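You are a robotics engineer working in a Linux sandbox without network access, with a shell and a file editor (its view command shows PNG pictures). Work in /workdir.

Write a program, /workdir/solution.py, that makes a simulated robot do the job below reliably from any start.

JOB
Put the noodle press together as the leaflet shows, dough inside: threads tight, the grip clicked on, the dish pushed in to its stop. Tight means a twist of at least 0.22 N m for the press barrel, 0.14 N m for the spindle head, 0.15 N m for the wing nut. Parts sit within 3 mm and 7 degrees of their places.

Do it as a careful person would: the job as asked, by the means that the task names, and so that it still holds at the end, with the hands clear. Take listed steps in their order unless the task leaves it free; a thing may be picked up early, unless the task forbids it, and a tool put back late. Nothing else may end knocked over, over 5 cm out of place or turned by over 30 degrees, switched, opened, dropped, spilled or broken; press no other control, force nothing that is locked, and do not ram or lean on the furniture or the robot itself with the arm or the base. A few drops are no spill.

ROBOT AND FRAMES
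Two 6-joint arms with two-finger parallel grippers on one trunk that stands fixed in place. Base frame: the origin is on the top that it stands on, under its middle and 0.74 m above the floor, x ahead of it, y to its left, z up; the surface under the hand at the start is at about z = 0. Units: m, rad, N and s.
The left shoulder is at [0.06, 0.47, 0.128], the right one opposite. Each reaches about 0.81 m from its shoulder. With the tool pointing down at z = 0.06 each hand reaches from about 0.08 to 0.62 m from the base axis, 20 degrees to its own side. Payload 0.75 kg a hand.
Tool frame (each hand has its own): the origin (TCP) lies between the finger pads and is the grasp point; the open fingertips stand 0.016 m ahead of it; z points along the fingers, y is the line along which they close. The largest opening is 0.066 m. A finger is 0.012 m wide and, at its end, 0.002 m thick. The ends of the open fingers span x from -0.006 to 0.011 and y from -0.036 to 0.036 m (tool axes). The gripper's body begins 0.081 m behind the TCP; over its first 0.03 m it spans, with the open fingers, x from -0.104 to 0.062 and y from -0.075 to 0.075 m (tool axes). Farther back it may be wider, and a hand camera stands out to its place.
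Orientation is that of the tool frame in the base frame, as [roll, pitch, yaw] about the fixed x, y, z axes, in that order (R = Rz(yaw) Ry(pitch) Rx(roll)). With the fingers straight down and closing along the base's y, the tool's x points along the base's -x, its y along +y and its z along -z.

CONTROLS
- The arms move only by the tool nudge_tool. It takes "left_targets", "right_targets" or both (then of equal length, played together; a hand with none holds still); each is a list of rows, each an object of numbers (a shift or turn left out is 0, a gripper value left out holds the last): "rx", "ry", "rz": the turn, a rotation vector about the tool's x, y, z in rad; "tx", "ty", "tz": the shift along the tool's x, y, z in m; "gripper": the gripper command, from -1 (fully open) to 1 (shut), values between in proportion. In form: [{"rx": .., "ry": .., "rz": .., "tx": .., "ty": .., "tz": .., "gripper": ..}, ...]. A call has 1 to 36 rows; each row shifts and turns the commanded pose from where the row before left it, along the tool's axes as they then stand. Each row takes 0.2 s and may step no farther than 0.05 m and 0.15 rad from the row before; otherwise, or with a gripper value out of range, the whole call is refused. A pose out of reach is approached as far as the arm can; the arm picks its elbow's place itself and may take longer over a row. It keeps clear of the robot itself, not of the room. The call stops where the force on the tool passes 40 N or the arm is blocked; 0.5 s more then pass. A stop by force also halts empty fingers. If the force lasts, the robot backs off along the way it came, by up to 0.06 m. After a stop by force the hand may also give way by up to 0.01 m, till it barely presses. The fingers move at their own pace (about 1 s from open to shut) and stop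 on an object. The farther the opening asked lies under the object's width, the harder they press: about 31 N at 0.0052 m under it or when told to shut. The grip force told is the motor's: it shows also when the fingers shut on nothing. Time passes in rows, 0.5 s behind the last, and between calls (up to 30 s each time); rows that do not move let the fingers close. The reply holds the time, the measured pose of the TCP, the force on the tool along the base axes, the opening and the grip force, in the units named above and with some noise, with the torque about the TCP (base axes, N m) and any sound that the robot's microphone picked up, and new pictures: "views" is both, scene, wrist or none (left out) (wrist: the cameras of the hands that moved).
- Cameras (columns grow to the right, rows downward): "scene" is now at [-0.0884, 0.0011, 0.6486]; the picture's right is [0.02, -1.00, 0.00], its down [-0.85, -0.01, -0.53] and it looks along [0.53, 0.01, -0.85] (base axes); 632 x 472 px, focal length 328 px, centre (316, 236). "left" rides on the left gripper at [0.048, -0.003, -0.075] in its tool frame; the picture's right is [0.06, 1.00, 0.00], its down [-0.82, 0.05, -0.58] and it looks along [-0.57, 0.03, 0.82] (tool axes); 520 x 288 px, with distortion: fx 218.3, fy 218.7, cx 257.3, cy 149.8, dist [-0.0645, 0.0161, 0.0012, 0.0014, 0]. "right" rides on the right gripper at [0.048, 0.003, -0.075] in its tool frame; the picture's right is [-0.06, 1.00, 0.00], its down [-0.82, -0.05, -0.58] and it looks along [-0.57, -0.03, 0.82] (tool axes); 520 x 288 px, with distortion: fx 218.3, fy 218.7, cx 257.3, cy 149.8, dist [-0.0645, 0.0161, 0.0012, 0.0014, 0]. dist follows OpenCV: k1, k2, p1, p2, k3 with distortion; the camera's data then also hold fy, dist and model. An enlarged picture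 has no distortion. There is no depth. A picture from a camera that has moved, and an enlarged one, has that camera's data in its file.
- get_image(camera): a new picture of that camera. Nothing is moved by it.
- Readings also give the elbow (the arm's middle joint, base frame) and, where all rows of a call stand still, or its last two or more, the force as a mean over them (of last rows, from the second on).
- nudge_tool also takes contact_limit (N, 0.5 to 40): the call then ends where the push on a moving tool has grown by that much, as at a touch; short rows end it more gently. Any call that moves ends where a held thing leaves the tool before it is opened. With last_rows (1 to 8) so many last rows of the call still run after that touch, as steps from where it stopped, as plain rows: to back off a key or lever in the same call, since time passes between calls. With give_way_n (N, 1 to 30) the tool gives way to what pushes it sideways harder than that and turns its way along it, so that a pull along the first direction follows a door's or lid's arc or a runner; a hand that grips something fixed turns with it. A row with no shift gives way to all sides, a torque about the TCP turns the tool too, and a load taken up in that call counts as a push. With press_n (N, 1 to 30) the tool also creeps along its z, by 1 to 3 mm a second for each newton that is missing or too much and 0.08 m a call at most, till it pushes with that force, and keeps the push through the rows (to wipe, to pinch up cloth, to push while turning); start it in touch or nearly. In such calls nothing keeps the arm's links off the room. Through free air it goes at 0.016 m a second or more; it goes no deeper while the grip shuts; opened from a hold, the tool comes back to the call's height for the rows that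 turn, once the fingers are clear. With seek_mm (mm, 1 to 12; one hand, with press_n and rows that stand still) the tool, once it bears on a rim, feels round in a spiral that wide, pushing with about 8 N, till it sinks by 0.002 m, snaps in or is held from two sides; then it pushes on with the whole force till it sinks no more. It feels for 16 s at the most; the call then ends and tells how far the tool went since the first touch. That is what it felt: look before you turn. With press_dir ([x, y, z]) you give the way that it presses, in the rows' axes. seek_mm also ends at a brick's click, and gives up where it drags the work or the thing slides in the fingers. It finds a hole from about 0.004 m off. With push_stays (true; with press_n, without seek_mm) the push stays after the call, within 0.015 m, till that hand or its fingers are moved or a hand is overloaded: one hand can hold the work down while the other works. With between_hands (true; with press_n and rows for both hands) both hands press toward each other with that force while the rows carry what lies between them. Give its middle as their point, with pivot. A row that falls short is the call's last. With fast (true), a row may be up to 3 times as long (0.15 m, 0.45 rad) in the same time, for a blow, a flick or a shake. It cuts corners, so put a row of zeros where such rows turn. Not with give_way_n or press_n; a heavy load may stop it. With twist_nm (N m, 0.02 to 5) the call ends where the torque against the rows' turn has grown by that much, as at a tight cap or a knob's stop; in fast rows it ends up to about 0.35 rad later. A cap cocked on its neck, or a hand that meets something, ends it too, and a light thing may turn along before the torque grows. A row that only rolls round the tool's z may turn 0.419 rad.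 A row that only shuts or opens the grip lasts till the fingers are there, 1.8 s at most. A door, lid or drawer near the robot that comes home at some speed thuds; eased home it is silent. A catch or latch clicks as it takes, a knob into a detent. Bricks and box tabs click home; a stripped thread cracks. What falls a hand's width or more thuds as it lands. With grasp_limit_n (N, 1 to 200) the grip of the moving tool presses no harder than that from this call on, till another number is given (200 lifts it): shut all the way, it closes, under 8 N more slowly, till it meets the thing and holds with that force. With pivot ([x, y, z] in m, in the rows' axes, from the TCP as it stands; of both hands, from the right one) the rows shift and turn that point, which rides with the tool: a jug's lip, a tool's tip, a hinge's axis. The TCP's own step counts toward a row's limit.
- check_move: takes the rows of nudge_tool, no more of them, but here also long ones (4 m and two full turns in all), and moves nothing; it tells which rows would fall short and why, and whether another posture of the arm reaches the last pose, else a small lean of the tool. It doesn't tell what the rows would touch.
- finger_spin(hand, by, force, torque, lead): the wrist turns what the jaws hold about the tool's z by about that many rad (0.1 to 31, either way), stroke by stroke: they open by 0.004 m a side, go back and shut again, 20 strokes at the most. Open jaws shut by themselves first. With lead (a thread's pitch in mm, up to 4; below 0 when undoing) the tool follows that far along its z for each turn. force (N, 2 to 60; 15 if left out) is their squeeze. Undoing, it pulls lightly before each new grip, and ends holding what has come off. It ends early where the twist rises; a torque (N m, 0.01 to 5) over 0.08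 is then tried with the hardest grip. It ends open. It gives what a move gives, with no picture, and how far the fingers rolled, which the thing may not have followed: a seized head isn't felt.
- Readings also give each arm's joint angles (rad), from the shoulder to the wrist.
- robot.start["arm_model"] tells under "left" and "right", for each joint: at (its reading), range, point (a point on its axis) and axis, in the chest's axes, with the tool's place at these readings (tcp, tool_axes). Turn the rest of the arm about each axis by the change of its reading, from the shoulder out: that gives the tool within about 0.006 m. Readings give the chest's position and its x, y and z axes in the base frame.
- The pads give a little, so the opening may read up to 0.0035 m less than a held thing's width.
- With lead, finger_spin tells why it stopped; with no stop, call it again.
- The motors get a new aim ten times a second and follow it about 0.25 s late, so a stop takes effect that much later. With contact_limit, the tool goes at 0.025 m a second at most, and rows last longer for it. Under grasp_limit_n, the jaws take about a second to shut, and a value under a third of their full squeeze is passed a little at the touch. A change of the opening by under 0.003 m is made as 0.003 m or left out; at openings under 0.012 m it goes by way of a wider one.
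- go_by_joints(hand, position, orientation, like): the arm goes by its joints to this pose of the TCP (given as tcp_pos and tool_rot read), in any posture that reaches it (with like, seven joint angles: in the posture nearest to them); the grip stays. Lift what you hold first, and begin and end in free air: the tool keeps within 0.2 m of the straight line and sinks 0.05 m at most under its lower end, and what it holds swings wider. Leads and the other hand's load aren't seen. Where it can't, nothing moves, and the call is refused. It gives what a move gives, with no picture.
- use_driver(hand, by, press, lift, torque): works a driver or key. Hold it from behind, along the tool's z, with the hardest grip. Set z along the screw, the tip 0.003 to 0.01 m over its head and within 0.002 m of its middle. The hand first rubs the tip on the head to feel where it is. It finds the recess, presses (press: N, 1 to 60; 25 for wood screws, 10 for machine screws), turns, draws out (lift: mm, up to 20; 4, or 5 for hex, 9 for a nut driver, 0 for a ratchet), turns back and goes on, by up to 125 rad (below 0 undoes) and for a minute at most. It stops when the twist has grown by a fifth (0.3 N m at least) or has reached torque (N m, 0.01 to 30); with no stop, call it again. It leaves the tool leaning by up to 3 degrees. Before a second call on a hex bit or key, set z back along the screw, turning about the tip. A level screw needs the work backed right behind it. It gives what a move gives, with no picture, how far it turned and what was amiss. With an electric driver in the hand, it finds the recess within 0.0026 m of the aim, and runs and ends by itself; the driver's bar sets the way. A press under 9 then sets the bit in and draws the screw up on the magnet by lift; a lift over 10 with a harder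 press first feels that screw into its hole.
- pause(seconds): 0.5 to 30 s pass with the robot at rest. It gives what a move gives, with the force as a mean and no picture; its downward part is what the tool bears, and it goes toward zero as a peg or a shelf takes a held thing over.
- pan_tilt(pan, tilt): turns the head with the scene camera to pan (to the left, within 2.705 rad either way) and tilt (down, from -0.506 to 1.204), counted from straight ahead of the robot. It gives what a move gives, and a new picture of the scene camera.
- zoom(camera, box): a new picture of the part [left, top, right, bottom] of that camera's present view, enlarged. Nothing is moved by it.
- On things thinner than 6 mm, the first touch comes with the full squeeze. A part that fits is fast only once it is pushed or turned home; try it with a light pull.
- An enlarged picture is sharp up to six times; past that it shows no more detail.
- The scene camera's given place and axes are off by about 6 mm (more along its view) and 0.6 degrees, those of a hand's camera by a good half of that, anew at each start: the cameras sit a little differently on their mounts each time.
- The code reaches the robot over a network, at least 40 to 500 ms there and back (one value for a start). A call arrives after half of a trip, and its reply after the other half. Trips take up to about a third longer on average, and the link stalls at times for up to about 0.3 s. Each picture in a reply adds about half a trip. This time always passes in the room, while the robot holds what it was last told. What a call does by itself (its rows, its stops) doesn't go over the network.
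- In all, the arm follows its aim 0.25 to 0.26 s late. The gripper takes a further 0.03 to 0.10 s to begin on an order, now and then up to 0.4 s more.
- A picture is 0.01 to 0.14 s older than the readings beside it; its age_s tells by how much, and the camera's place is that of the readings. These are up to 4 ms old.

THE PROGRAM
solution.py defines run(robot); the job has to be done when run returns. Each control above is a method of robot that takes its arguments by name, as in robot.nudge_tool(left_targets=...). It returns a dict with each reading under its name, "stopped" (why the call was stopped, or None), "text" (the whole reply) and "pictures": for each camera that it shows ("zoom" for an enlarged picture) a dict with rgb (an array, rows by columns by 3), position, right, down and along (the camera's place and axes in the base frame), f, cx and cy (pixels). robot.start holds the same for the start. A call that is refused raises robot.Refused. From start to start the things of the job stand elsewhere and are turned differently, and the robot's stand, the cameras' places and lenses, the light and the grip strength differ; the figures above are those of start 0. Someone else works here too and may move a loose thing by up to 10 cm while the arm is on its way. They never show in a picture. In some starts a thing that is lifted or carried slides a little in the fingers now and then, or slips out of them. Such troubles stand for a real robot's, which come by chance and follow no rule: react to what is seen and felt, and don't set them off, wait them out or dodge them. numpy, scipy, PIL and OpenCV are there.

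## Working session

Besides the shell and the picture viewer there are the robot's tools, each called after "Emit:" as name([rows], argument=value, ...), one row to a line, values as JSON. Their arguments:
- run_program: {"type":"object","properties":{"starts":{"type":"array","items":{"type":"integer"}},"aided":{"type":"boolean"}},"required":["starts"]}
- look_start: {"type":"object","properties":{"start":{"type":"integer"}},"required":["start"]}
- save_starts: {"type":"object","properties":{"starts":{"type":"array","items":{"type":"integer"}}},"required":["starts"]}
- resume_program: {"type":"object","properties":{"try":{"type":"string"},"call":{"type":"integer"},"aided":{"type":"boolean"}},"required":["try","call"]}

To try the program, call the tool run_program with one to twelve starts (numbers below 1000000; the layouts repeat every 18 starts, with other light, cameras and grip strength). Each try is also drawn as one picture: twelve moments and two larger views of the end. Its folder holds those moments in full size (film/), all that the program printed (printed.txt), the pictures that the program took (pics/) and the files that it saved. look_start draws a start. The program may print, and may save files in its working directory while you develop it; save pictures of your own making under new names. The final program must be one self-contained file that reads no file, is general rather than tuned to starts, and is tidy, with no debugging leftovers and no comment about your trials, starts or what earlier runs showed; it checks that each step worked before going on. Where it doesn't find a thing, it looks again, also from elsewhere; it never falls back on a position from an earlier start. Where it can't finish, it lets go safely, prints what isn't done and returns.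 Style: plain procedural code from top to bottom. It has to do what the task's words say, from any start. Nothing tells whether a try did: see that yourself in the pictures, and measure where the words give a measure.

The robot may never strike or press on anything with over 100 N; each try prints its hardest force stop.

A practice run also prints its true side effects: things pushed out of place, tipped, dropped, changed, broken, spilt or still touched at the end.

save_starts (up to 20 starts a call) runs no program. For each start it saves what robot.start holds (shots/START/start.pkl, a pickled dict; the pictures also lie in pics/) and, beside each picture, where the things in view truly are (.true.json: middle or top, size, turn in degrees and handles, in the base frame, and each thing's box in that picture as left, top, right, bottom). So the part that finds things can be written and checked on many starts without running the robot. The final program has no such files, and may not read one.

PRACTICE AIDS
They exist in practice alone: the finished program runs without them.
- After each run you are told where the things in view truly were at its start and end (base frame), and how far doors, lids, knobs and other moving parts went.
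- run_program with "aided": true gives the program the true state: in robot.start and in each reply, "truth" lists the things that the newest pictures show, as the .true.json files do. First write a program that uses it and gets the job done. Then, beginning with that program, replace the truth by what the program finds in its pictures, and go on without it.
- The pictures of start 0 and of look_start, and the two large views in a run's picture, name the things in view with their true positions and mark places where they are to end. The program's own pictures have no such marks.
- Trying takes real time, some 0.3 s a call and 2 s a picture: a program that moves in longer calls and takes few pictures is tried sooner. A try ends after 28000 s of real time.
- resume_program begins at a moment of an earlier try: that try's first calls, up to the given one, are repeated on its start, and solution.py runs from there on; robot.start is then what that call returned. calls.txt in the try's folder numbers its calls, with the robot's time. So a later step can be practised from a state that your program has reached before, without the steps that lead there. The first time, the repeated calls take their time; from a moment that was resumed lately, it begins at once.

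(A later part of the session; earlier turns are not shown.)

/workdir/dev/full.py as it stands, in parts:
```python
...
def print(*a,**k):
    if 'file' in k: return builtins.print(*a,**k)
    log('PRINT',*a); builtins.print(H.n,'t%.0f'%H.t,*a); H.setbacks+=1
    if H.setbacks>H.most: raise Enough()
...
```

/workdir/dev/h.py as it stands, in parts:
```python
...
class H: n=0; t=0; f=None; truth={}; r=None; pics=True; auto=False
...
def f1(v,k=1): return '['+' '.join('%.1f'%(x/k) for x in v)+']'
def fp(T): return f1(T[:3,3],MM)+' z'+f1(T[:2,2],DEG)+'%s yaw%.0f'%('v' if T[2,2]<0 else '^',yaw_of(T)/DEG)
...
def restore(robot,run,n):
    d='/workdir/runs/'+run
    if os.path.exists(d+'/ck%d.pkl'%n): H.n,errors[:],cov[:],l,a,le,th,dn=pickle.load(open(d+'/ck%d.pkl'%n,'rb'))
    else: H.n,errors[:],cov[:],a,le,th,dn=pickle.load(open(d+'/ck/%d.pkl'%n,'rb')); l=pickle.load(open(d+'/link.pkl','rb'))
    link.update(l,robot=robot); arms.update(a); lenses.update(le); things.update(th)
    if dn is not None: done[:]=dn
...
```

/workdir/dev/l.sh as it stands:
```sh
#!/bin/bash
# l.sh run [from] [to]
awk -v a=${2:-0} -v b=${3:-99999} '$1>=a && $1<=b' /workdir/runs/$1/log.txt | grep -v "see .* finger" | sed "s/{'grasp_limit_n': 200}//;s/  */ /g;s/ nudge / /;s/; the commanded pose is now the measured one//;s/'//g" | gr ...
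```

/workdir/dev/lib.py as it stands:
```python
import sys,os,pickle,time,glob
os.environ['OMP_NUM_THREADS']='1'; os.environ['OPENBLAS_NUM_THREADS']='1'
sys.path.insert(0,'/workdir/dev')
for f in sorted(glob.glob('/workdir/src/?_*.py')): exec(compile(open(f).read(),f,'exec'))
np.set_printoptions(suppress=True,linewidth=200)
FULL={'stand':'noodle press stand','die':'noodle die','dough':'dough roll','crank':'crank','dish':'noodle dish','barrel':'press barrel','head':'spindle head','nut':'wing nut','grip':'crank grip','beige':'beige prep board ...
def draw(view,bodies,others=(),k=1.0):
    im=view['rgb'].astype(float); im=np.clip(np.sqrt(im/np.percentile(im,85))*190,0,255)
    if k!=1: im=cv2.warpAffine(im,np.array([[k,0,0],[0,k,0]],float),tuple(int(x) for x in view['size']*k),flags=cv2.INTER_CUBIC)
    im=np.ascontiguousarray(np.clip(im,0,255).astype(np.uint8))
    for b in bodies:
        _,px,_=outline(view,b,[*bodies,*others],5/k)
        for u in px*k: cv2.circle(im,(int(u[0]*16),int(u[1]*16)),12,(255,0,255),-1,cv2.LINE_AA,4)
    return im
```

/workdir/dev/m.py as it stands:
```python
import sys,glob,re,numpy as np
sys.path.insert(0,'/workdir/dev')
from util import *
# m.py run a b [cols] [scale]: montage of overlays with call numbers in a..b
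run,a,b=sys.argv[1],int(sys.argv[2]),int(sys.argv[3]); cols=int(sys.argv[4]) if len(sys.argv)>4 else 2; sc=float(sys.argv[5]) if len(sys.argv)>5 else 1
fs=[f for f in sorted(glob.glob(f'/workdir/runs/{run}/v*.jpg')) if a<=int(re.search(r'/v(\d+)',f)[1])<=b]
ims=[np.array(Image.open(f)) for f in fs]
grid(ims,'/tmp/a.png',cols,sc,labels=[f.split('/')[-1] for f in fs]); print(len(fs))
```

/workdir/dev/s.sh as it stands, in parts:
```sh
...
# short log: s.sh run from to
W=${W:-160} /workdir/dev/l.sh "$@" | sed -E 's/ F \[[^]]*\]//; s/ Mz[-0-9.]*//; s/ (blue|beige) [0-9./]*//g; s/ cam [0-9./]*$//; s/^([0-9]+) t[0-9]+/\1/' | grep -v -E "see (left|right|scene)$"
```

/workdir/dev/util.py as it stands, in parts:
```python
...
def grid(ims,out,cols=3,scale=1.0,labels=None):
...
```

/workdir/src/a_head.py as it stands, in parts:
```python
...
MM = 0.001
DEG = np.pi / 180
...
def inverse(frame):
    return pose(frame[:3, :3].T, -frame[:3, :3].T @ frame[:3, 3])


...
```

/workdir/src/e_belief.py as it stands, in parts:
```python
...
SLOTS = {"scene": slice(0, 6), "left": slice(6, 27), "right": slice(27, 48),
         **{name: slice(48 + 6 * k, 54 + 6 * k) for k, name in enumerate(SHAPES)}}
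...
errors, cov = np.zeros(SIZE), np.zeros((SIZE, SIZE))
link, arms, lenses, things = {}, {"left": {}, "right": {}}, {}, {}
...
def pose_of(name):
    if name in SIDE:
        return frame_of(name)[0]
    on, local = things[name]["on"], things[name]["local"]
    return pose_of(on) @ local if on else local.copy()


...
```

```bash
cd /workdir; sed -i "s/x=\[l for l in r\['text'\].split('\\\\n') if l and not l.startswith(('t:',/x=[l for l in r['text'].split('\\\\n') if l and not l.startswith(('stops so far','t:',/" dev/h.py; grep -n "stops so far" dev/h.py | cut -c1-100; sed -i 's/| grep -v "see .\* finger"/| grep -v "see .* finger" | grep -v -E "> stops so far[^|]*$"/' dev/l.sh; W=200 dev/l.sh 034_start1 395 525 | grep -v "see scene" | sed -E 's/ (blue|beige|stand|dish) [0-9./]*//g; s/ cam [0-9./]*$//' | grep -v -E "see (left|right)$"
```

```text
20:        x=[l for l in r['text'].split('\n') if l and not l.startswith(('stops so far','t:','left_

395 t758 see left head 0.80/0.3 crank 0.80/1.5 grip 0.84/0.5 nut 0.65/0.4 barrel 0.89/0.3
395 t758 MISFIT crank [0.7 1.4 3.7] True
395 t758 STEP the wing nut
396 t764 L 25 [247.5 502.7 277.5] z[0.5 -1.6]v yaw180 F [5.8 -0.5 4.4] Mz-0.09 w39.2/0 
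398 t764 DO lower nut 
398 t764 DO take nut R-70 c2.4
399 t767 R 1 [249.8 -502.9 275.4] z[0.0 1.6]v yaw-180 F [2.1 -0.1 2.4] Mz-0.04 w49.0/0 
400 t774 R 31 [390.0 -101.9 86.3] z[-25.5 -7.6]v yaw-117 F [3.5 4.0 3.1] Mz0.14 w49.0/0 
401 t775 R 4 [390.5 -101.8 88.1] z[-25.2 -7.4]v yaw-118 F [16.1 16.3 0.1] Mz0.05 w49.0/0 
402 t777 R 4 [388.3 -99.6 94.3] z[-24.5 -7.1]v yaw-118 F [17.1 17.7 1.4] Mz-0.08 w49.0/0 
403 t777 see right nut 0.84/1.8
404 t779 R 7 [372.4 -104.7 59.4] z[-24.5 -7.3]v yaw-118 F [14.7 16.4 0.2] Mz-0.09 w49.0/0 
405 t779 see right nut 0.91/0.4
406 t782 R 6 [358.2 -109.0 34.2] z[-24.2 -7.8]v yaw-118 F [12.8 13.5 -2.1] Mz0.02 w49.0/0 
407 t783 R 4 [358.3 -108.7 31.7] z[-23.9 -7.8]v yaw-118 F [4.7 3.2 11.8] Mz0.06 w48.7/0 
408 t785 R 1 {grasp_limit_n: 4} [359.8 -108.9 30.4] z[-23.7 -7.8]v yaw-118 F [-6.8 -8.6 6.0] Mz0.12 w39.2/4 
409 t788 R 11 [356.8 -107.4 31.4] z[-10.8 -16.5]v yaw-124 F [11.8 14.7 -2.3] Mz0.09 w39.2/4 
410 t790 R 5 [357.9 -106.5 24.5] z[-10.5 -16.2]v yaw-124 F [3.7 4.9 13.3] Mz0.04 w39.2/4 
411 t791 R 1 [358.2 -106.7 24.5] z[-10.3 -16.3]v yaw-124 F [0.4 1.8 13.8] Mz-0.10 w38.4/30 
412 t794 R 7 [357.6 -106.4 58.4] z[-10.3 -16.3]v yaw-124 F [-2.9 -4.0 -0.6] Mz0.08 w31.6/0 stopped in row 7 (right hand): the held thing left the tool
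412 t794 PRINT the wing nut: the nut has left the fingers
413 t794 R 1 [357.9 -106.5 58.4] z[-10.2 -16.4]v yaw-124 F [-1.9 -3.4 -0.1] Mz0.02 w49.6/0 
414 t797 R 9 [367.9 -92.6 102.7] z[-10.6 -16.6]v yaw-125 F [-12.1 -16.3 -3.0] Mz-0.12 w49.6/0 
415 t802 R 21 [247.3 -501.8 279.0] z[0.9 1.4]v yaw-180 F [4.1 1.1 5.7] Mz-0.13 w49.6/0 
417 t802 DO locate nut
418 t802 DO lower nut 
418 t802 DO take nut R+90 c1.1
419 t806 R 1 [246.7 -501.8 278.2] z[0.9 1.4]v yaw180 F [3.1 0.2 2.2] Mz-0.13 w49.6/0 
420 t812 R 22 [386.8 -92.4 88.2] z[-17.6 -0.8]v yaw90 F [-10.0 -11.8 -0.6] Mz0.16 w49.6/0 
421 t812 see right nut 0.78/0.9
422 t814 R 7 [375.7 -91.4 47.5] z[-17.8 -0.5]v yaw89 F [10.3 11.8 -1.6] Mz-0.12 w49.6/0 
423 t814 see right nut 0.78/0.7
424 t817 R 6 [365.6 -91.5 25.0] z[-17.2 0.3]v yaw89 F [9.4 10.0 -2.6] Mz-0.08 w49.6/0 
425 t818 R 4 [366.2 -90.0 29.1] z[-17.1 0.3]v yaw89 F [-2.0 -2.5 -4.2] Mz0.15 w49.6/0 
426 t820 R 4 [365.2 -90.7 24.7] z[-17.4 0.1]v yaw89 F [1.4 1.1 3.6] Mz0.04 w49.6/0 
427 t821 R 4 [364.9 -90.8 26.9] z[-17.2 -0.1]v yaw89 F [-0.5 0.1 -6.2] Mz0.01 w49.6/0 
428 t823 R 4 [365.7 -90.0 24.4] z[-17.1 0.2]v yaw89 F [-2.6 -2.0 8.9] Mz-0.08 w49.0/0 
429 t825 R 1 {grasp_limit_n: 4} [368.5 -90.4 23.1] z[-17.1 0.9]v yaw89 F [-1.4 -3.3 6.9] Mz0.02 w39.2/4 
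430 t828 R 11 [366.1 -91.6 24.9] z[0.3 0.8]v yaw89 F [8.3 10.6 -2.2] Mz0.14 w39.2/4 
431 t829 R 5 [366.2 -88.6 17.7] z[0.8 1.4]v yaw89 F [1.0 1.7 11.5] Mz0.11 w39.5/4 
432 t830 R 1 [365.9 -88.6 17.6] z[0.8 1.5]v yaw89 F [1.7 4.8 13.1] Mz-0.04 w38.6/30 
433 t832 R 7 [365.7 -90.1 51.6] z[1.0 1.1]v yaw89 F [0.3 -0.7 -5.9] Mz0.02 w38.6/30 
434 t832 see right nut 0.60/5.4
434 t832 DO set_down nut [440.0 -310.5 8.5] z[0.0 57.3]^ yaw180
435 t839 R 27 [437.3 -298.2 46.4] z[0.8 21.2]v yaw92 F [-8.4 -3.6 0.1] Mz0.07 w38.4/29 
436 t839 see right nut 0.87/0.9
436 t839 see right NONE
437 t842 R 8 [440.2 -301.0 22.0] z[-0.9 34.0]v yaw96 F [1.5 1.1 3.4] Mz-0.10 w38.4/29 
438 t843 R 4 [440.3 -300.6 19.9] z[-0.7 34.5]v yaw97 F [-0.6 0.2 8.2] Mz-0.03 w38.4/29 
439 t845 R 4 [440.6 -300.3 19.7] z[-0.6 34.5]v yaw97 F [-4.6 -1.4 9.6] Mz-0.04 w38.4/29 
440 t846 R 4 [440.7 -300.1 19.7] z[-0.7 34.5]v yaw97 F [0.7 -1.4 4.4] Mz0.21 w38.4/29 
441 t847 R 1 [440.8 -299.3 19.0] z[-0.6 34.4]v yaw97 F [0.3 -1.9 2.7] Mz0.13 w56.3/0 
442 t850 R 9 [440.5 -335.0 66.1] z[-0.8 34.6]v yaw98 F [-1.1 0.5 -6.1] Mz0.00 w56.3/0 
443 t850 see right nut 0.82/4.0
443 t850 DO take nut R-70 c1.3
444 t852 R 1 [442.8 -335.7 65.9] z[-0.6 34.5]v yaw98 F [1.6 1.2 -4.8] Mz0.00 w49.3/0 
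445 t860 R 36 [421.5 -221.0 122.9] z[16.9 -15.1]v yaw-91 F [0.5 1.7 3.7] Mz0.04 w49.3/0 
446 t861 R 4 [418.2 -265.5 88.4] z[15.7 -21.2]v yaw-100 F [2.0 1.7 3.9] Mz0.05 w49.3/0 
447 t861 see right nut 0.83/2.5
448 t864 R 7 [428.3 -275.9 51.4] z[15.5 -21.7]v yaw-100 F [0.8 1.4 4.0] Mz-0.03 w49.3/0 
449 t864 see right nut 0.90/0.7
450 t866 R 6 [436.3 -287.1 27.7] z[15.7 -21.3]v yaw-100 F [1.3 3.4 3.9] Mz0.00 w49.3/0 
451 t867 R 4 [436.6 -287.1 25.1] z[15.9 -21.3]v yaw-100 F [-0.9 1.4 11.3] Mz-0.05 w49.6/0 
452 t869 R 1 {grasp_limit_n: 4} [436.4 -286.1 23.5] z[16.3 -21.0]v yaw-100 F [0.5 2.2 7.5] Mz-0.03 w39.2/4 
453 t872 R 13 [440.9 -285.5 24.9] z[-1.0 -19.6]v yaw-94 F [-8.8 -5.9 1.4] Mz-0.03 w39.2/4 
454 t874 R 5 [441.7 -283.9 18.0] z[-0.8 -19.3]v yaw-94 F [1.5 1.9 13.9] Mz-0.06 w39.5/4 
455 t875 R 1 [441.0 -283.8 17.9] z[-0.4 -19.4]v yaw-93 F [3.1 5.2 16.0] Mz-0.13 w38.6/30 
456 t877 R 7 [441.1 -283.3 50.4] z[-0.6 -19.2]v yaw-93 F [-0.4 0.2 -6.5] Mz-0.05 w38.6/30 
457 t877 see right NONE
457 t877 see right NONE
458 t877 see right NONE
458 t877 see right NONE
458 t877 PRINT the wing nut: the nut has slid in the fingers
458 t877 DO put_away nut
459 t880 R 7 [440.9 -283.2 90.6] z[-0.6 -19.0]v yaw-93 F [-0.9 1.1 -5.5] Mz-0.07 w38.6/30 
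460 t882 R 7 [341.8 -269.8 71.8] z[-0.5 -19.0]v yaw-94 F [7.8 7.3 -1.5] Mz0.18 w38.4/30 
461 t886 R 13 [342.1 -268.1 28.1] z[-0.4 -19.0]v yaw-94 F [1.0 1.2 3.7] Mz-0.05 w38.4/30 
462 t887 R 4 [342.0 -268.3 27.7] z[-0.3 -19.0]v yaw-93 F [-1.5 -2.3 2.0] Mz-0.02 w38.4/30 
463 t888 R 1 [342.1 -268.3 27.6] z[-0.3 -19.0]v yaw-93 F [-1.2 -1.2 2.5] Mz0.01 w56.3/0 
464 t891 R 10 [343.7 -248.2 85.3] z[-0.5 -19.2]v yaw-93 F [0.5 -1.3 -5.6] Mz-0.01 w56.3/0 
465 t892 R 1 [343.7 -248.2 86.4] z[-0.5 -19.1]v yaw-93 F [-0.5 -2.3 -4.7] Mz0.12 w66.1/0 
466 t894 R 8 [344.1 -231.6 132.9] z[-0.6 -19.1]v yaw-93 F [0.4 -0.4 -5.0] Mz0.03 w66.1/0 
467 t898 R 18 [247.2 -499.5 279.8] z[1.1 0.9]v yaw-180 F [4.6 0.9 4.9] Mz0.13 w66.1/0 
469 t898 DO locate nut
470 t898 DO lower nut 
470 t898 DO take nut R-70 c1.4
471 t903 R 1 [247.2 -499.4 279.3] z[1.0 1.0]v yaw-180 F [3.6 0.0 3.0] Mz0.03 w49.0/0 
472 t908 R 18 [318.9 -253.5 93.1] z[15.7 -22.1]v yaw-101 F [0.8 0.9 3.4] Mz-0.21 w49.0/0 
473 t909 R 4 [318.2 -249.5 94.2] z[15.7 -21.7]v yaw-101 F [0.8 -0.5 -5.0] Mz-0.01 w49.0/0 
474 t909 see right nut 0.85/1.7
475 t912 R 7 [329.1 -262.5 58.9] z[15.8 -21.3]v yaw-101 F [0.9 2.5 4.1] Mz0.02 w49.0/0 
476 t912 see right nut 0.92/0.5
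477 t914 R 6 [338.0 -274.5 35.2] z[15.8 -21.0]v yaw-102 F [0.6 2.3 4.6] Mz-0.01 w49.0/0 
478 t915 R 4 [337.6 -273.8 32.8] z[16.3 -20.8]v yaw-101 F [1.0 4.8 13.7] Mz-0.12 w48.7/0 
479 t917 R 1 {grasp_limit_n: 4} [336.8 -273.1 31.2] z[16.5 -20.7]v yaw-101 F [-2.2 -0.6 10.7] Mz-0.10 w39.2/4 
480 t920 R 13 [339.7 -272.2 32.9] z[-1.3 -18.9]v yaw-95 F [-6.9 -5.7 0.3] Mz-0.05 w39.2/4 
481 t922 R 5 [339.8 -271.5 25.1] z[-1.2 -18.6]v yaw-95 F [-1.9 1.1 18.6] Mz-0.05 w39.2/4 
482 t924 R 1 [339.5 -271.4 25.1] z[-1.2 -18.6]v yaw-95 F [-5.3 -1.1 19.1] Mz-0.18 w38.4/30 
483 t926 R 7 [338.5 -271.9 59.2] z[-1.2 -18.2]v yaw-95 F [-2.0 -0.6 -5.7] Mz-0.07 w38.4/30 
484 t926 see right NONE
485 t926 see right nut 0.81/7.3
485 t926 DO set_down nut [341.4 -282.4 10.2] z[-7.4 12.8]^ yaw-150
486 t934 R 32 [359.2 -285.8 72.0] z[-26.6 50.8]v yaw-151 F [11.2 0.2 24.6] Mz0.63 w38.1/29 
487 t934 see right nut 0.84/0.5
487 t934 see right head 0.77/1.8 crank 0.71/1.6 barrel 0.81/1.8
488 t936 R 8 [358.4 -285.8 72.6] z[-26.7 50.7]v yaw-151 F [-1.7 -0.3 2.3] Mz-0.19 w38.1/29 stopped in row 5 (right hand): the force on the tool passed its limit at 48 N (the readings are from after th
488 t936 > stops so far: 1, the hardest at 48 N | stopped in row 5 (right hand): the force on the tool passed its limit at 48 N (the readings are from after the stop)
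489 t938 R 10 [358.1 -285.4 72.0] z[-26.9 50.6]v yaw-147 F [-0.7 -0.5 3.1] Mz-0.04 w38.1/29 stopped in row 6 (right hand): the force on the tool passed its limit at 50 N (the readings are from after t
489 t938 > stops so far: 2, the hardest at 50 N | stopped in row 6 (right hand): the force on the tool passed its limit at 50 N (the readings are from after the stop)
490 t939 R 9 [357.8 -285.3 71.6] z[-26.9 50.6]v yaw-144 F [-0.8 -1.3 3.5] Mz-0.03 w38.1/29 stopped in row 6 (right hand): the force on the tool passed its limit at 51 N (the readings are from after th
490 t939 > stops so far: 3, the hardest at 51 N | stopped in row 6 (right hand): the force on the tool passed its limit at 51 N (the readings are from after the stop)
491 t941 R 3 [357.8 -285.3 71.7] z[-26.9 50.6]v yaw-144 F [-0.8 0.0 3.2] Mz-0.23 w38.1/30 
492 t942 R 1 [357.8 -285.3 71.7] z[-26.9 50.6]v yaw-144 F [-0.7 -0.8 0.6] Mz-0.20 w56.3/0 
493 t944 R 10 [385.1 -337.9 70.5] z[-26.8 50.6]v yaw-144 F [-8.8 1.8 4.0] Mz-0.17 w56.3/0 
494 t944 see right NONE
494 t944 see right head 0.77/0.8 crank 0.77/0.7 grip 0.59/3.1 barrel 0.86/0.8
495 t944 see right NONE
495 t944 see right head 0.78/0.1 crank 0.78/0.1 grip 0.67/0.3 barrel 0.86/0.1
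495 t944 PRINT the wing nut: the nut did not stay where it was set down
496 t947 R 1 [383.3 -340.1 70.0] z[-26.7 50.7]v yaw-145 F [-7.9 1.7 3.2] Mz-0.18 w66.1/0 
497 t950 R 8 [406.8 -382.8 69.6] z[-27.1 50.5]v yaw-149 F [-8.7 2.9 2.4] Mz-0.17 w66.1/0 
498 t956 R 28 [246.6 -502.1 280.6] z[0.4 0.1]v yaw180 F [3.3 -2.9 2.8] Mz0.16 w66.1/0 
500 t956 DO locate nut
501 t956 DO lower nut 
501 t956 DO take nut R-70 c1.1
502 t960 R 1 [246.8 -502.3 280.6] z[0.5 0.1]v yaw180 F [4.1 0.6 3.3] Mz-0.05 w49.0/0 
503 t963 R 14 [405.0 -317.5 94.2] z[-16.5 19.4]v yaw176 F [-9.5 -2.9 0.4] Mz0.20 w49.0/0 
504 t963 see right nut 0.85/1.6
505 t966 R 7 [392.8 -302.8 58.6] z[-16.7 19.0]v yaw176 F [2.6 -0.4 3.7] Mz-0.02 w49.0/0 
506 t966 see right nut 0.92/0.6
507 t968 R 5 [384.9 -293.3 33.2] z[-16.7 18.5]v yaw175 F [3.1 -0.7 3.4] Mz0.05 w49.0/0 
508 t969 R 4 [384.7 -292.8 34.1] z[-16.5 18.5]v yaw175 F [10.3 1.6 -3.8] Mz0.13 w49.0/0 
509 t970 R 4 [385.1 -292.8 33.0] z[-16.3 18.8]v yaw175 F [3.0 0.4 13.2] Mz-0.02 w49.0/0 
510 t972 R 1 {grasp_limit_n: 4} [385.7 -294.4 31.4] z[-16.2 19.1]v yaw175 F [1.5 -0.3 11.2] Mz0.04 w39.2/4 
511 t975 R 11 [387.6 -291.5 32.9] z[-18.9 3.9]v yaw169 F [-7.3 -5.4 0.6] Mz0.06 w39.2/4 
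512 t977 R 5 [389.1 -290.6 26.3] z[-18.4 4.1]v yaw169 F [2.0 -1.4 13.9] Mz-0.13 w39.5/4 
513 t978 R 1 [388.9 -291.0 26.3] z[-18.4 3.9]v yaw169 F [-0.5 -1.2 15.3] Mz-0.04 w38.6/30 
514 t980 R 7 [388.6 -291.6 60.7] z[-18.4 3.7]v yaw169 F [-0.5 -0.2 -5.5] Mz0.15 w38.6/30 
515 t980 see right nut 0.51/5.3
515 t980 DO set_down nut [357.6 -298.6 10.2] z[12.8 -7.4]^ yaw60
516 t989 R 36 [362.4 -253.6 188.2] z[50.0 -27.2]v yaw74 F [-0.1 2.4 3.3] Mz-0.04 w38.6/30 
517 t991 R 7 [354.2 -293.7 62.5] z[46.9 -29.3]v yaw148 F [-0.7 2.9 2.9] Mz-0.06 w38.6/30 
518 t991 see right nut 0.85/1.6
518 t991 see right NONE
519 t994 R 7 [355.8 -288.4 60.1] z[49.1 -28.6]v yaw137 F [-0.1 -2.0 1.5] Mz0.01 w38.6/30 stopped in row 7 (right hand): the force on the tool passed its limit at 43 N (the readings are from after the 
519 t994 > stops so far: 4, the hardest at 51 N | stopped in row 7 (right hand): the force on the tool passed its limit at 43 N (the readings are from after the stop)
520 t995 R 8 [354.8 -288.7 61.8] z[49.1 -28.9]v yaw131 F [-0.6 -0.7 1.3] Mz0.19 w38.6/30 stopped in row 5 (right hand): the force on the tool passed its limit at 40 N (the readings are from after the 
520 t995 > stops so far: 5, the hardest at 51 N | stopped in row 5 (right hand): the force on the tool passed its limit at 40 N (the readings are from after the stop)
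521 t997 R 8 [354.2 -288.8 62.9] z[49.2 -28.9]v yaw126 F [-1.3 -1.5 2.2] Mz0.13 w38.6/30 stopped in row 5 (right hand): the force on the tool passed its limit at 41 N (the readings are from after the 
521 t997 > stops so far: 6, the hardest at 51 N | stopped in row 5 (right hand): the force on the tool passed its limit at 41 N (the readings are from after the stop)
522 t998 R 3 [354.2 -288.8 63.0] z[49.1 -28.9]v yaw126 F [-1.0 -1.7 1.3] Mz0.21 w38.6/30 
523 t999 R 1 [354.2 -288.8 63.0] z[49.1 -28.9]v yaw126 F [0.3 1.2 1.6] Mz-0.02 w56.6/0 
524 t1002 R 10 [303.1 -259.4 67.1] z[49.0 -29.0]v yaw128 F [0.1 -6.6 4.2] Mz0.15 w56.6/0 
525 t1002 see right NONE
525 t1002 see right nut 0.84/5.2
525 t1002 DO take nut R+0 c0.8
```

```bash
cd /workdir; cat > /tmp/t.py <<'E'
exec(open('/workdir/dev/h.py').read())
H.f=sys.stdout
for n in (483,484,485,486,488,515,516,517,519,521):
    restore(None,'034_start1',n)
    print(n,'q',f1(arms['right']['joints'],DEG),'aim',f1(arms['right']['aim'],DEG),'tool',fp(pose_of('right')),'\n    nut in hand',things['nut']['on'],fp(inverse(things['nut']['local'])),'nut',fp(pose_of('nut')))
print(f1(errors[SLOTS['right']][:6],DEG))
E
python /tmp/t.py; sed -n '486,490p' runs/034_start1/calls.txt | cut -c1-300; python dev/m.py 034_start1 484 488 3 0.8
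```

```text
483 q [45.7 13.9 108.0 -16.9 72.1 -35.7] aim [45.5 13.5 107.4 -16.9 72.3 -36.0] tool [338.5 -271.9 59.2] z[-1.2 -18.2]v yaw-95 
    nut in hand right [0.0 14.0 20.0] z[-0.5 -54.0]v yaw91 nut [336.7 -291.5 44.8] z[5.5 57.0]^ yaw175
484 q [45.7 14.0 107.7 -16.8 72.2 -35.9] aim [45.5 13.5 107.4 -16.9 72.3 -36.0] tool [337.0 -271.0 58.7] z[-1.4 -18.0]v yaw-95 
    nut in hand right [0.0 14.0 20.0] z[-0.5 -54.0]v yaw91 nut [335.1 -290.6 44.3] z[5.5 57.0]^ yaw175
485 q [45.7 14.0 107.7 -16.8 72.2 -35.9] aim [45.5 13.5 107.4 -16.9 72.3 -36.0] tool [337.0 -271.0 58.8] z[-1.4 -18.0]v yaw-95 
    nut in hand right [0.2 9.9 12.3] z[-0.8 -55.5]^ yaw-59 nut [338.0 -286.7 57.1] z[-4.5 48.1]v yaw-177
486 q [3.6 37.8 111.6 63.8 101.8 -146.9] aim [3.4 38.6 112.2 63.5 101.7 -146.9] tool [359.2 -285.8 72.0] z[-26.6 50.8]v yaw-151 
    nut in hand right [0.2 9.9 12.3] z[-0.8 -55.5]^ yaw-59 nut [357.1 -279.6 57.7] z[-10.0 11.0]^ yaw-152
488 q [3.6 37.7 111.7 63.8 101.9 -147.0] aim [3.6 37.7 111.7 63.8 101.9 -147.0] tool [358.4 -285.8 72.6] z[-26.7 50.7]v yaw-151 
    nut in hand right [0.3 9.7 12.6] z[-0.7 -56.4]^ yaw-46 nut [356.3 -278.7 58.5] z[-9.0 6.8]^ yaw-152
515 q [25.5 20.1 98.2 7.2 77.1 30.6] aim [25.6 19.5 97.7 7.1 77.3 30.9] tool [387.0 -291.5 60.4] z[-18.5 3.7]v yaw169 
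    nut in hand right [0.6 11.1 15.9] z[-1.8 -57.3]v yaw58 nut [368.7 -288.4 54.8] z[53.6 -9.5]v yaw79
516 q [70.5 11.5 120.7 -84.0 90.5 159.8] aim [25.6 19.5 97.7 7.1 77.3 30.9] tool [362.4 -253.6 188.2] z[50.0 -27.2]v yaw74 
    nut in hand right [0.6 11.1 15.9] z[-1.8 -57.3]v yaw58 nut [374.2 -252.1 172.9] z[-8.3 -25.3]^ yaw60
517 q [67.9 23.3 129.5 -79.4 79.6 152.1] aim [67.8 23.9 130.0 -79.2 79.4 152.2] tool [354.2 -293.7 62.5] z[46.9 -29.3]v yaw148 
    nut in hand right [0.6 11.1 15.9] z[-1.8 -57.3]v yaw58 nut [359.8 -297.7 44.4] z[12.2 -7.0]^ yaw60
519 q [69.1 29.0 128.8 -83.9 85.5 159.0] aim [69.1 29.0 128.8 -83.9 85.5 159.0] tool [355.8 -288.4 60.1] z[49.1 -28.6]v yaw137 
    nut in hand right [0.3 10.3 14.6] z[-0.8 -56.8]^ yaw-92 nut [361.4 -291.3 43.4] z[11.6 -8.8]^ yaw60
521 q [69.5 29.6 128.7 -84.0 87.2 160.4] aim [69.5 29.6 128.7 -84.0 87.2 160.4] tool [354.2 -288.8 62.9] z[49.2 -28.9]v yaw126 
    nut in hand right [0.3 10.3 14.6] z[-0.8 -56.8]^ yaw-92 nut [360.3 -291.7 46.4] z[9.7 -8.7]^ yaw60
[-1.4 -0.0 -0.4 4.0 0.8 0.3]
486 933.9 s nudge_tool
487 934.1 s zoom
488 935.9 s nudge_tool
489 937.7 s nudge_tool
490 939.4 s nudge_tool
3
```

View /tmp/a.png

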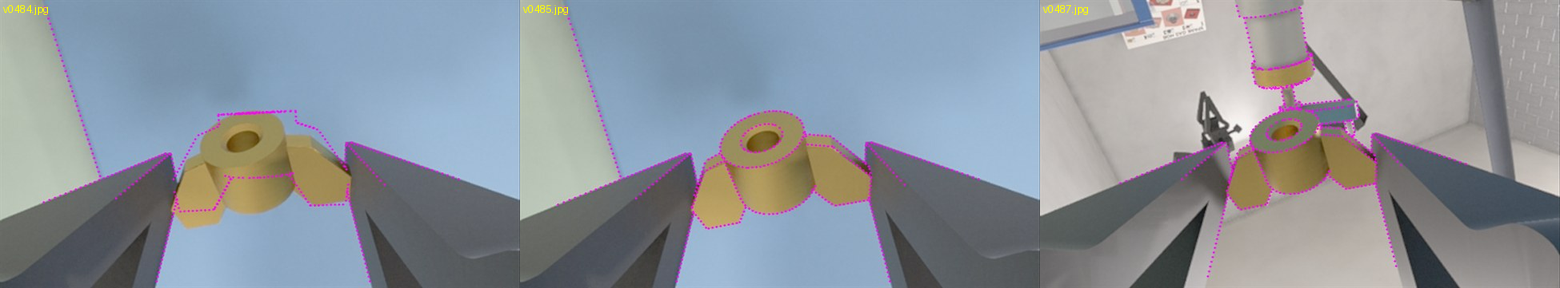

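```bash
cd /workdir; cat > /tmp/t.py <<'E'
exec(open('/workdir/dev/h.py').read())
H.f=sys.stdout
for n in (405,418,423,434,436,440,443,449,470,476,501,506):
    restore(None,'034_start1',n); F=pose_of('nut')
    print(n,things['nut']['on'],f1(F[:3,3],MM),'roll %.1f'%(np.arcsin(F[2,0])/DEG),'axis elev %.1f'%(np.arcsin(F[2,2])/DEG))
E
python /tmp/t.py; python dev/m.py 034_start1 421 449 3 0.7
```

```text
405 None [346.0 -122.7 16.9] roll 16.8 axis elev -0.4
418 None [362.9 -103.9 10.0] roll 17.6 axis elev -0.4
423 None [362.6 -103.9 10.0] roll 17.4 axis elev 0.0
434 right [365.7 -102.4 45.8] roll 0.3 axis elev -19.5
436 right [435.3 -307.8 40.1] roll -0.1 axis elev -14.7
440 None [440.5 -308.6 11.0] roll -0.2 axis elev 0.7
443 None [437.9 -308.5 9.2] roll -18.1 axis elev -0.2
449 None [437.4 -306.3 9.6] roll -18.6 axis elev -0.6
470 None [338.7 -294.5 17.0] roll -18.9 axis elev -0.7
476 None [338.4 -293.2 17.5] roll -19.1 axis elev 0.1
501 None [367.0 -286.0 18.1] roll 17.7 axis elev 0.1
506 None [366.1 -287.2 17.9] roll 16.5 axis elev -0.1
7
```

View /tmp/a.png

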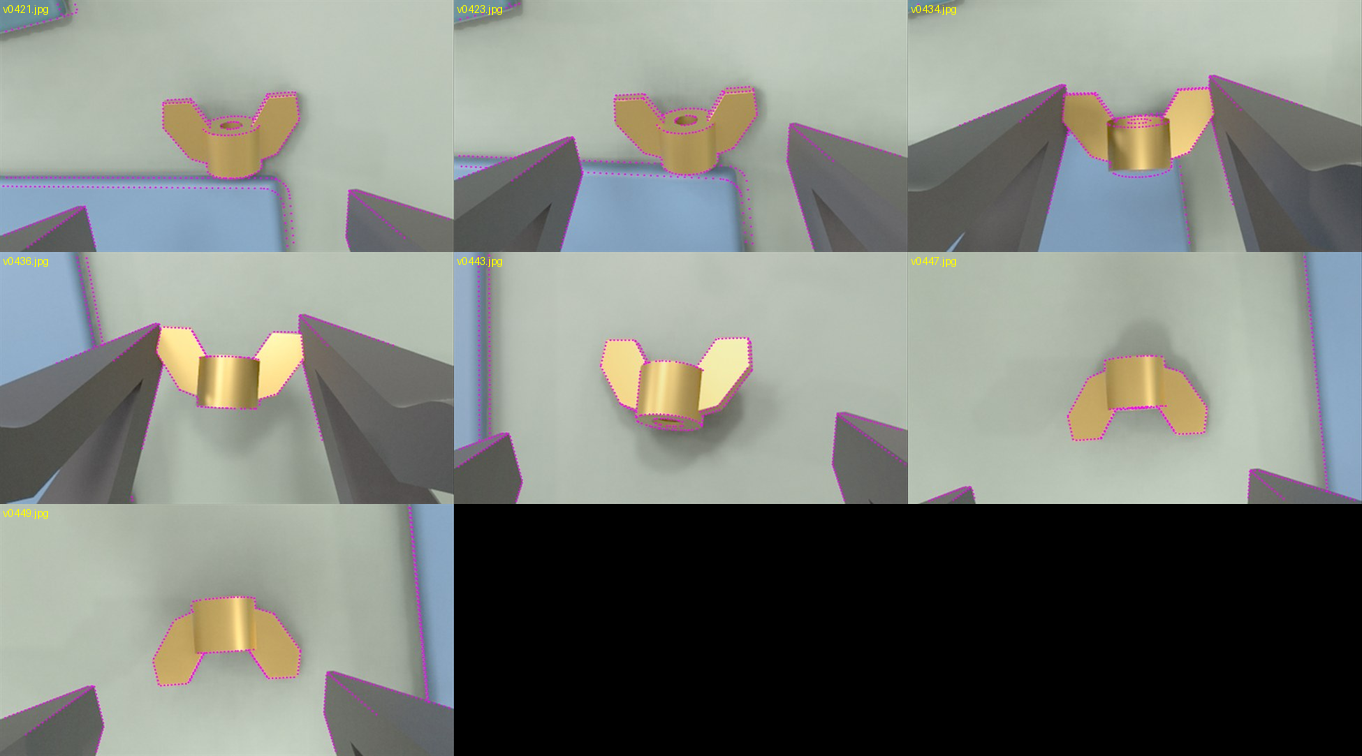

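```bash
cd /workdir; cat > dev/t.sh <<'E'
#!/bin/bash
# terse log
W=${W:-170} /workdir/dev/l.sh "$@" | sed -E 's/ (blue|beige) [0-9./]*//g; s/ cam [0-9./]*$//; s/^([0-9]+) t[0-9]+/\1/; s/ Mz[-0-9.]*//; s/ F \[([-0-9]*)\.[0-9] ([-0-9]*)\.[0-9] ([-0-9]*)\.[0-9]\]/ F(\1 \2 \3)/' | grep -v -E "see (left|right|scene)$"
E
chmod +x dev/t.sh; dev/t.sh 034_start0 38 62; echo ......; dev/t.sh 034_start0 238 256
```

```text
38 R 1 [247.3 -500.5 276.9] z[0.1 1.2]v yaw-180 F(3 1 2) w65.9/0 
39 R 22 [431.3 -65.5 125.8] z[2.0 14.0]v yaw80 F(-8 -10 -1) w65.9/0 
40 see right stand 0.71/3.4
41 R 7 [432.8 -56.1 84.2] z[2.5 13.5]v yaw80 F(1 -0 4) w65.9/0 
42 R 4 [432.0 -54.0 87.8] z[2.7 14.2]v yaw80 F(12 13 -0) w65.9/0 
43 see right stand 0.73/0.3
44 R 6 [433.5 -47.4 61.9] z[2.6 14.5]v yaw80 F(0 -1 5) w65.9/0 
45 R 1 [432.0 -45.9 61.9] z[2.5 14.7]v yaw80 F(-3 -3 4) w49.6/31 
46 R 24 [260.9 -35.3 63.1] z[4.8 14.1]v yaw77 F(15 8 -2) w49.2/30 
47 R 8 [225.8 -23.0 63.9] z[2.3 14.5]v yaw81 F(7 -2 -9) w48.8/29 
48 R 3 [224.5 -22.7 64.1] z[2.3 14.5]v yaw81 F(7 -0 -5) w48.8/28 
49 R 1 [216.2 -20.1 64.3] z[1.7 14.6]v yaw82 F(4 -3 -7) w65.9/0 
50 R 9 [188.9 -27.9 121.3] z[0.6 15.0]v yaw85 F(0 1 -5) w65.9/0 
51 see right stand 0.80/2.5
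52 R 23 [247.3 -501.2 278.2] z[-0.1 1.5]v yaw180 F(5 1 4) w65.9/0 
54 see scene stand 0.77/3.1 head 0.79/0.2 dough 0.79/0.3 barrel 0.78/0.2 die 0.88/0.2
54 see scene stand 0.73/0.3 dish 0.75/0.3 crank 0.80/0.2 grip 0.79/0.2 nut 0.71/0.2
54 DO drag_stand [245.0 -7.5 0.0] z[0.0 0.0]^ yaw-178
54 DO take stand R+0 c0.0
55 R 1 [244.8 -501.2 277.6] z[-0.3 1.5]v yaw180 F(4 1 2) w65.9/0 
56 R 23 [225.0 -21.0 125.6] z[-0.0 -1.3]v yaw121 F(-3 -12 -1) w65.9/0 
57 R 4 [224.7 -17.8 127.6] z[-0.2 -0.3]v yaw121 F(0 5 -3) w65.9/0 
58 see right stand 0.78/1.2
59 R 7 [226.2 -20.2 87.1] z[0.2 -0.3]v yaw121 F(1 3 2) w65.9/0 
60 see right NONE
61 see right NONE
61 PRINT placing the stand: the stand is not where it was
62 R 1 [226.2 -20.3 86.8] z[0.2 -0.3]v yaw121 F(1 3 2) w65.9/0 

......

238 L 4 [239.2 -27.3 170.1] z[4.6 -12.2]v yaw99 F(5 -13 0) w33.7/4 
239 L 4 [239.5 -27.7 166.5] z[4.6 -12.4]v yaw99 F(1 -2 5) w33.7/4 
240 L 4 [239.2 -28.3 165.2] z[4.8 -12.4]v yaw99 F(0 -0 7) w33.7/4 
241 L 4 [239.1 -27.6 155.8] z[4.5 -12.2]v yaw99 F(0 -1 2) w33.7/3 
242 L 4 [239.9 -27.7 150.9] z[4.6 -12.3]v yaw99 F(0 0 4) w33.7/4 
243 L 4 [240.3 -27.4 145.3] z[4.7 -11.9]v yaw99 F(0 -1 3) w33.7/4 
244 L 4 [240.0 -26.8 144.8] z[4.7 -11.6]v yaw99 F(-1 5 0) w33.7/4 
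245 L 1 [239.9 -26.6 144.7] z[4.7 -11.6]v yaw99 F(-2 7 0) w51.8/0 
246 L 6 [237.7 -21.3 173.8] z[4.6 -11.3]v yaw99 F(1 0 -5) w51.8/0 
247 see left barrel 0.61/0.2 stand 0.65/0.2
248 see left barrel 0.61/0.1 stand 0.65/0.1
248 dough True False (np.float64(0.16046017872182378), np.float64(0.0002181992932257515), 0.15582550577229037)
248 STEP the head
249 L 24 [250.2 502.0 275.4] z[0.7 -2.3]v yaw180 F(5 0 3) w51.8/0 
251 see scene head 0.77/0.2 barrel 0.80/0.1 stand 0.77/0.1
251 see scene dish 0.76/0.1 barrel 0.80/0.2 crank 0.83/0.1 grip 0.79/0.1 nut 0.78/0.0 stand 0.76/0.2
251 DO lower head 
251 DO take head L+40 c1.5
252 L 1 [249.1 502.3 275.4] z[0.4 -2.3]v yaw180 F(-2 -1 -2) w65.9/0 
252 PRINT the head: nudge_tool was refused: row 2 steps farther than a row can; nothing moved
254 see scene head 0.77/0.1 barrel 0.80/0.1 stand 0.77/0.1
254 see scene dish 0.76/0.1 barrel 0.79/0.1 crank 0.85/0.1 grip 0.79/0.1 nut 0.76/0.0 stand 0.72/0.1
254 DO lower head 
254 DO take head L+40 c1.5
255 L 1 [249.2 502.3 275.5] z[0.4 -2.3]v yaw180 F(-2 -1 -2) w65.9/0 
255 PRINT the head: nudge_tool was refused: row 2 steps farther than a row can; nothing moved
```

```bash
cd /workdir; dev/t.sh 034_start0 212 232 | cut -c1-110; echo ....2; grep -n -E "STEP" runs/034_start2/log.txt | tr '\n' ' '; dev/t.sh 034_start2 185 240 | cut -c1-110
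```

```text
212 see scene head 0.78/0.2 dough 0.78/0.1 barrel 0.79/0.3 stand 0.77/0.1
212 see scene dish 0.76/0.1 barrel 0.83/0.1 crank 0.83/0.1 grip 0.75/0.1 nut 0.77/0.0 stand 0.75/0.2
212 DO lower dough 
212 DO take dough L-15 c0.7
213 L 1 [244.8 503.1 273.8] z[0.2 -2.6]v yaw-179 F(-1 0 -0) w58.8/0 
214 L 19 [334.2 407.1 113.7] z[-4.2 12.3]v yaw-85 F(1 0 3) w58.8/0 
215 L 4 [334.9 406.8 115.0] z[-4.1 12.4]v yaw-85 F(0 1 -4) w58.8/0 
216 see left dough 0.80/1.2
217 L 7 [332.2 412.1 78.7] z[-2.1 14.0]v yaw-84 F(0 -0 3) w58.8/0 
218 see left dough 0.78/0.4
219 L 6 [332.7 418.4 50.8] z[-1.2 14.5]v yaw-86 F(1 -1 4) w58.8/0 
220 L 4 [331.3 420.4 50.4] z[-1.4 14.3]v yaw-85 F(7 -4 -2) w58.8/0 
221 L 1 {grasp_limit_n: 2} [330.8 420.8 50.6] z[-1.4 14.1]v yaw-85 F(5 -3 -0) w37.7/1 
222 L 7 [329.5 420.9 85.5] z[-1.1 13.9]v yaw-85 F(1 -1 -7) w33.7/4 
223 see left NONE
224 see left NONE
225 L 36 [242.7 -20.9 170.6] z[3.3 -12.8]v yaw102 F(-5 13 -4) w33.7/4 
226 L 1 [239.9 -23.5 169.1] z[3.0 -12.7]v yaw101 F(-5 14 -4) w33.7/4 
227 see left dough 0.60/5.2
227 see left barrel 0.67/0.4 stand 0.74/0.3
228 L 4 [240.0 -27.0 167.9] z[4.6 -11.3]v yaw99 F(-3 7 -2) w33.7/4 
229 L 4 [239.4 -27.9 173.0] z[4.7 -11.5]v yaw99 F(0 0 -6) w33.7/4 
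230 L 4 [238.3 -28.2 173.4] z[4.4 -12.1]v yaw100 F(2 -8 -1) w33.7/4 
231 L 4 [239.5 -28.2 174.8] z[4.9 -12.2]v yaw100 F(2 -5 -4) w33.7/4 
232 see left NONE
232 see left barrel 0.63/0.3 stand 0.69/0.2

....2
1:1 t1 STEP looking round 52:36 t64 STEP placing the stand 79:57 t123 STEP the die 129:91 t190 STEP the barrel 262:186 t390 STEP the dough 321:227 t466 STEP the head 
185 see left stand 0.68/1.8 dough 0.65/1.9 barrel 0.74/1.3
185 MISFIT barrel [0.3 0.5 0.3] True
185 screw barrel 12.75946865477338 True (np.float64(0.30674103367883937), np.float64(0.47112514993148835), 0.2
186 L 7 [319.2 70.1 129.4] z[-0.4 0.1]v yaw172 F(0 -1 -5) w65.8/0 
186 STEP the dough
187 L 32 [247.9 502.7 275.7] z[-0.4 -1.4]v yaw-180 F(0 -2 3) w65.8/0 
189 see scene stand 0.73/0.1 head 0.76/0.0 dough 0.83/0.1 barrel 0.79/0.2 crank 0.82/0.1
189 see scene stand 0.71/0.0 dish 0.78/0.1 grip 0.85/0.1 nut 0.84/0.0
189 DO lower dough 
189 DO take dough L+0 c0.3
190 L 1 [247.5 504.2 275.3] z[-0.6 -1.0]v yaw-180 F(0 1 1) w58.8/0 
191 L 17 [356.8 189.9 108.9] z[0.5 0.9]v yaw-161 F(-6 7 -0) w58.8/0 
192 L 4 [357.3 186.7 109.7] z[0.5 0.3]v yaw-161 F(-5 6 -1) w58.8/0 
193 see left stand 0.51/1.5 dough 0.86/1.4
194 L 7 [356.9 184.2 71.4] z[0.2 0.5]v yaw-161 F(1 -1 3) w58.8/0 
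195 see left dough 0.84/0.4
196 L 6 [358.3 184.7 43.1] z[0.2 0.5]v yaw-161 F(0 -1 4) w58.8/0 
197 L 4 [357.6 184.5 41.0] z[0.1 0.2]v yaw-160 F(0 -1 3) w58.8/0 
198 L 4 [357.8 187.1 40.9] z[0.2 0.6]v yaw-161 F(6 -8 -2) w58.8/0 
199 L 4 [358.5 186.0 42.3] z[0.2 0.2]v yaw-161 F(-1 -0 -4) w58.8/0 
200 L 1 {grasp_limit_n: 2} [360.6 184.8 44.0] z[0.6 -0.1]v yaw-161 F(2 -3 0) w37.4/1 
201 L 7 [359.8 183.9 75.9] z[0.5 -0.4]v yaw-161 F(0 -0 -6) w33.6/4 
202 see left NONE
202 see left stand 0.47/0.6
203 see left dough 0.66/14.1
203 see left stand 0.46/0.0
204 L 36 [293.8 135.7 218.9] z[6.0 -4.3]v yaw35 F(-4 8 -5) w33.6/4 
205 L 12 [317.3 72.6 189.4] z[15.4 0.2]v yaw1 F(-4 9 -2) w33.6/4 
206 see left dough 0.66/0.4
206 see left stand 0.61/1.3
207 L 4 [317.3 71.1 181.5] z[15.2 0.5]v yaw1 F(2 -1 3) w33.6/4 
208 L 4 [316.2 70.2 182.1] z[15.3 -0.1]v yaw2 F(4 -5 -0) w33.6/4 
209 L 4 [315.5 68.6 184.9] z[15.2 -0.6]v yaw1 F(1 -5 -3) w33.6/4 
210 L 4 [316.1 70.3 182.3] z[15.2 -0.1]v yaw1 F(1 -1 3) w33.6/4 
211 see left dough 0.64/0.1
211 see left stand 0.56/0.5
212 L 4 [318.1 69.9 182.6] z[15.6 -0.2]v yaw2 F(4 -10 2) w33.6/4 
213 L 4 [314.4 70.8 177.8] z[15.1 0.1]v yaw2 F(0 -2 -2) w33.6/4 
214 L 4 [316.5 69.1 179.5] z[15.4 0.1]v yaw2 F(-6 10 -4) w33.6/4 
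215 L 4 [316.5 68.7 179.1] z[15.5 -0.2]v yaw2 F(5 -11 0) w33.6/4 
216 see left dough 0.65/0.1
216 see left stand 0.57/0.4
217 L 4 [316.5 69.7 178.0] z[15.4 0.0]v yaw2 F(4 -12 0) w33.6/4 
218 L 4 [316.6 70.0 172.7] z[15.5 -0.3]v yaw2 F(5 -12 0) w33.6/4 
219 L 4 [316.5 70.8 165.9] z[15.3 -0.1]v yaw1 F(-2 3 0) w33.6/4 
220 L 4 [316.9 70.4 162.4] z[15.3 -0.1]v yaw1 F(1 -0 2) w33.6/5 
221 L 4 [316.9 69.9 160.3] z[15.4 -0.1]v yaw2 F(0 0 6) w33.6/5 
222 L 4 [316.5 69.4 154.8] z[15.5 -0.2]v yaw1 F(-0 1 5) w33.9/3 
223 L 4 [316.3 69.4 154.5] z[15.5 -0.2]v yaw1 F(-0 0 4) w33.9/2 
224 L 1 [316.6 69.2 154.5] z[15.6 -0.3]v yaw1 F(1 -3 1) w52.2/0 
225 L 7 [310.4 71.0 182.9] z[15.4 -0.3]v yaw1 F(1 0 -4) w52.2/0 
226 see left stand 0.62/0.5
227 see left stand 0.62/0.1
227 dough True False (np.float64(0.35891610396467255), np.float64(0.0010917115387627518), 0.34855094757830213)
227 STEP the head
228 L 32 [251.5 501.2 277.3] z[0.6 -1.7]v yaw179 F(6 0 4) w52.2/0 
230 see scene stand 0.71/0.1 head 0.77/0.0 barrel 0.60/0.1 crank 0.82/0.1
230 see scene stand 0.72/0.1 dish 0.78/0.1 grip 0.85/0.1 nut 0.85/0.0
230 DO lower head 
230 DO take head L+0 c0.0
231 L 1 [251.5 501.0 277.1] z[0.6 -1.8]v yaw179 F(2 -0 3) w66.1/0 
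232 L 33 [400.1 325.9 100.3] z[-0.3 0.5]v yaw43 F(0 0 3) w66.1/0 
233 see left head 0.68/1.8
234 L 7 [399.2 324.7 61.2] z[-0.4 0.0]v yaw42 F(1 0 3) w66.1/0 
235 see left stand 0.67/0.5 head 0.66/0.3 crank 0.93/0.6
236 L 6 [400.8 323.5 32.3] z[0.1 0.1]v yaw42 F(0 0 4) w66.1/0 
237 L 4 [399.4 323.2 32.8] z[0.1 0.3]v yaw42 F(8 -2 -2) w66.1/0 
238 L 1 [398.7 323.6 33.1] z[0.3 0.3]v yaw42 F(6 -2 -0) w57.7/30 
239 L 7 [398.2 322.8 67.5] z[0.3 0.3]v yaw42 F(0 0 0) w19.6/30 stopped in row 7 (left hand): the held thing le
239 PRINT the head: the head has left the fingers
240 L 1 [398.2 322.8 67.4] z[0.3 0.3]v yaw42 F(-2 1 -0) w37.4/0 
```

```bash
cd /workdir; python - <<'E'
import sys,glob
sys.path.insert(0,'dev')
from util import *
fs=['034_start2/v0195','034_start2/v0202','034_start2/v0203','034_start2/v0211','034_start2/v0226','034_start2/v0235','034_start0/v0223','034_start0/v0227','034_start0/v0247','034_start0/v0060','034_start0/v0061','034_start0/v0058']
grid([np.array(Image.open(f'runs/{f}.jpg')) for f in fs],'/tmp/a.png',3,0.75,labels=fs)
E
```

```text
(no output)
```

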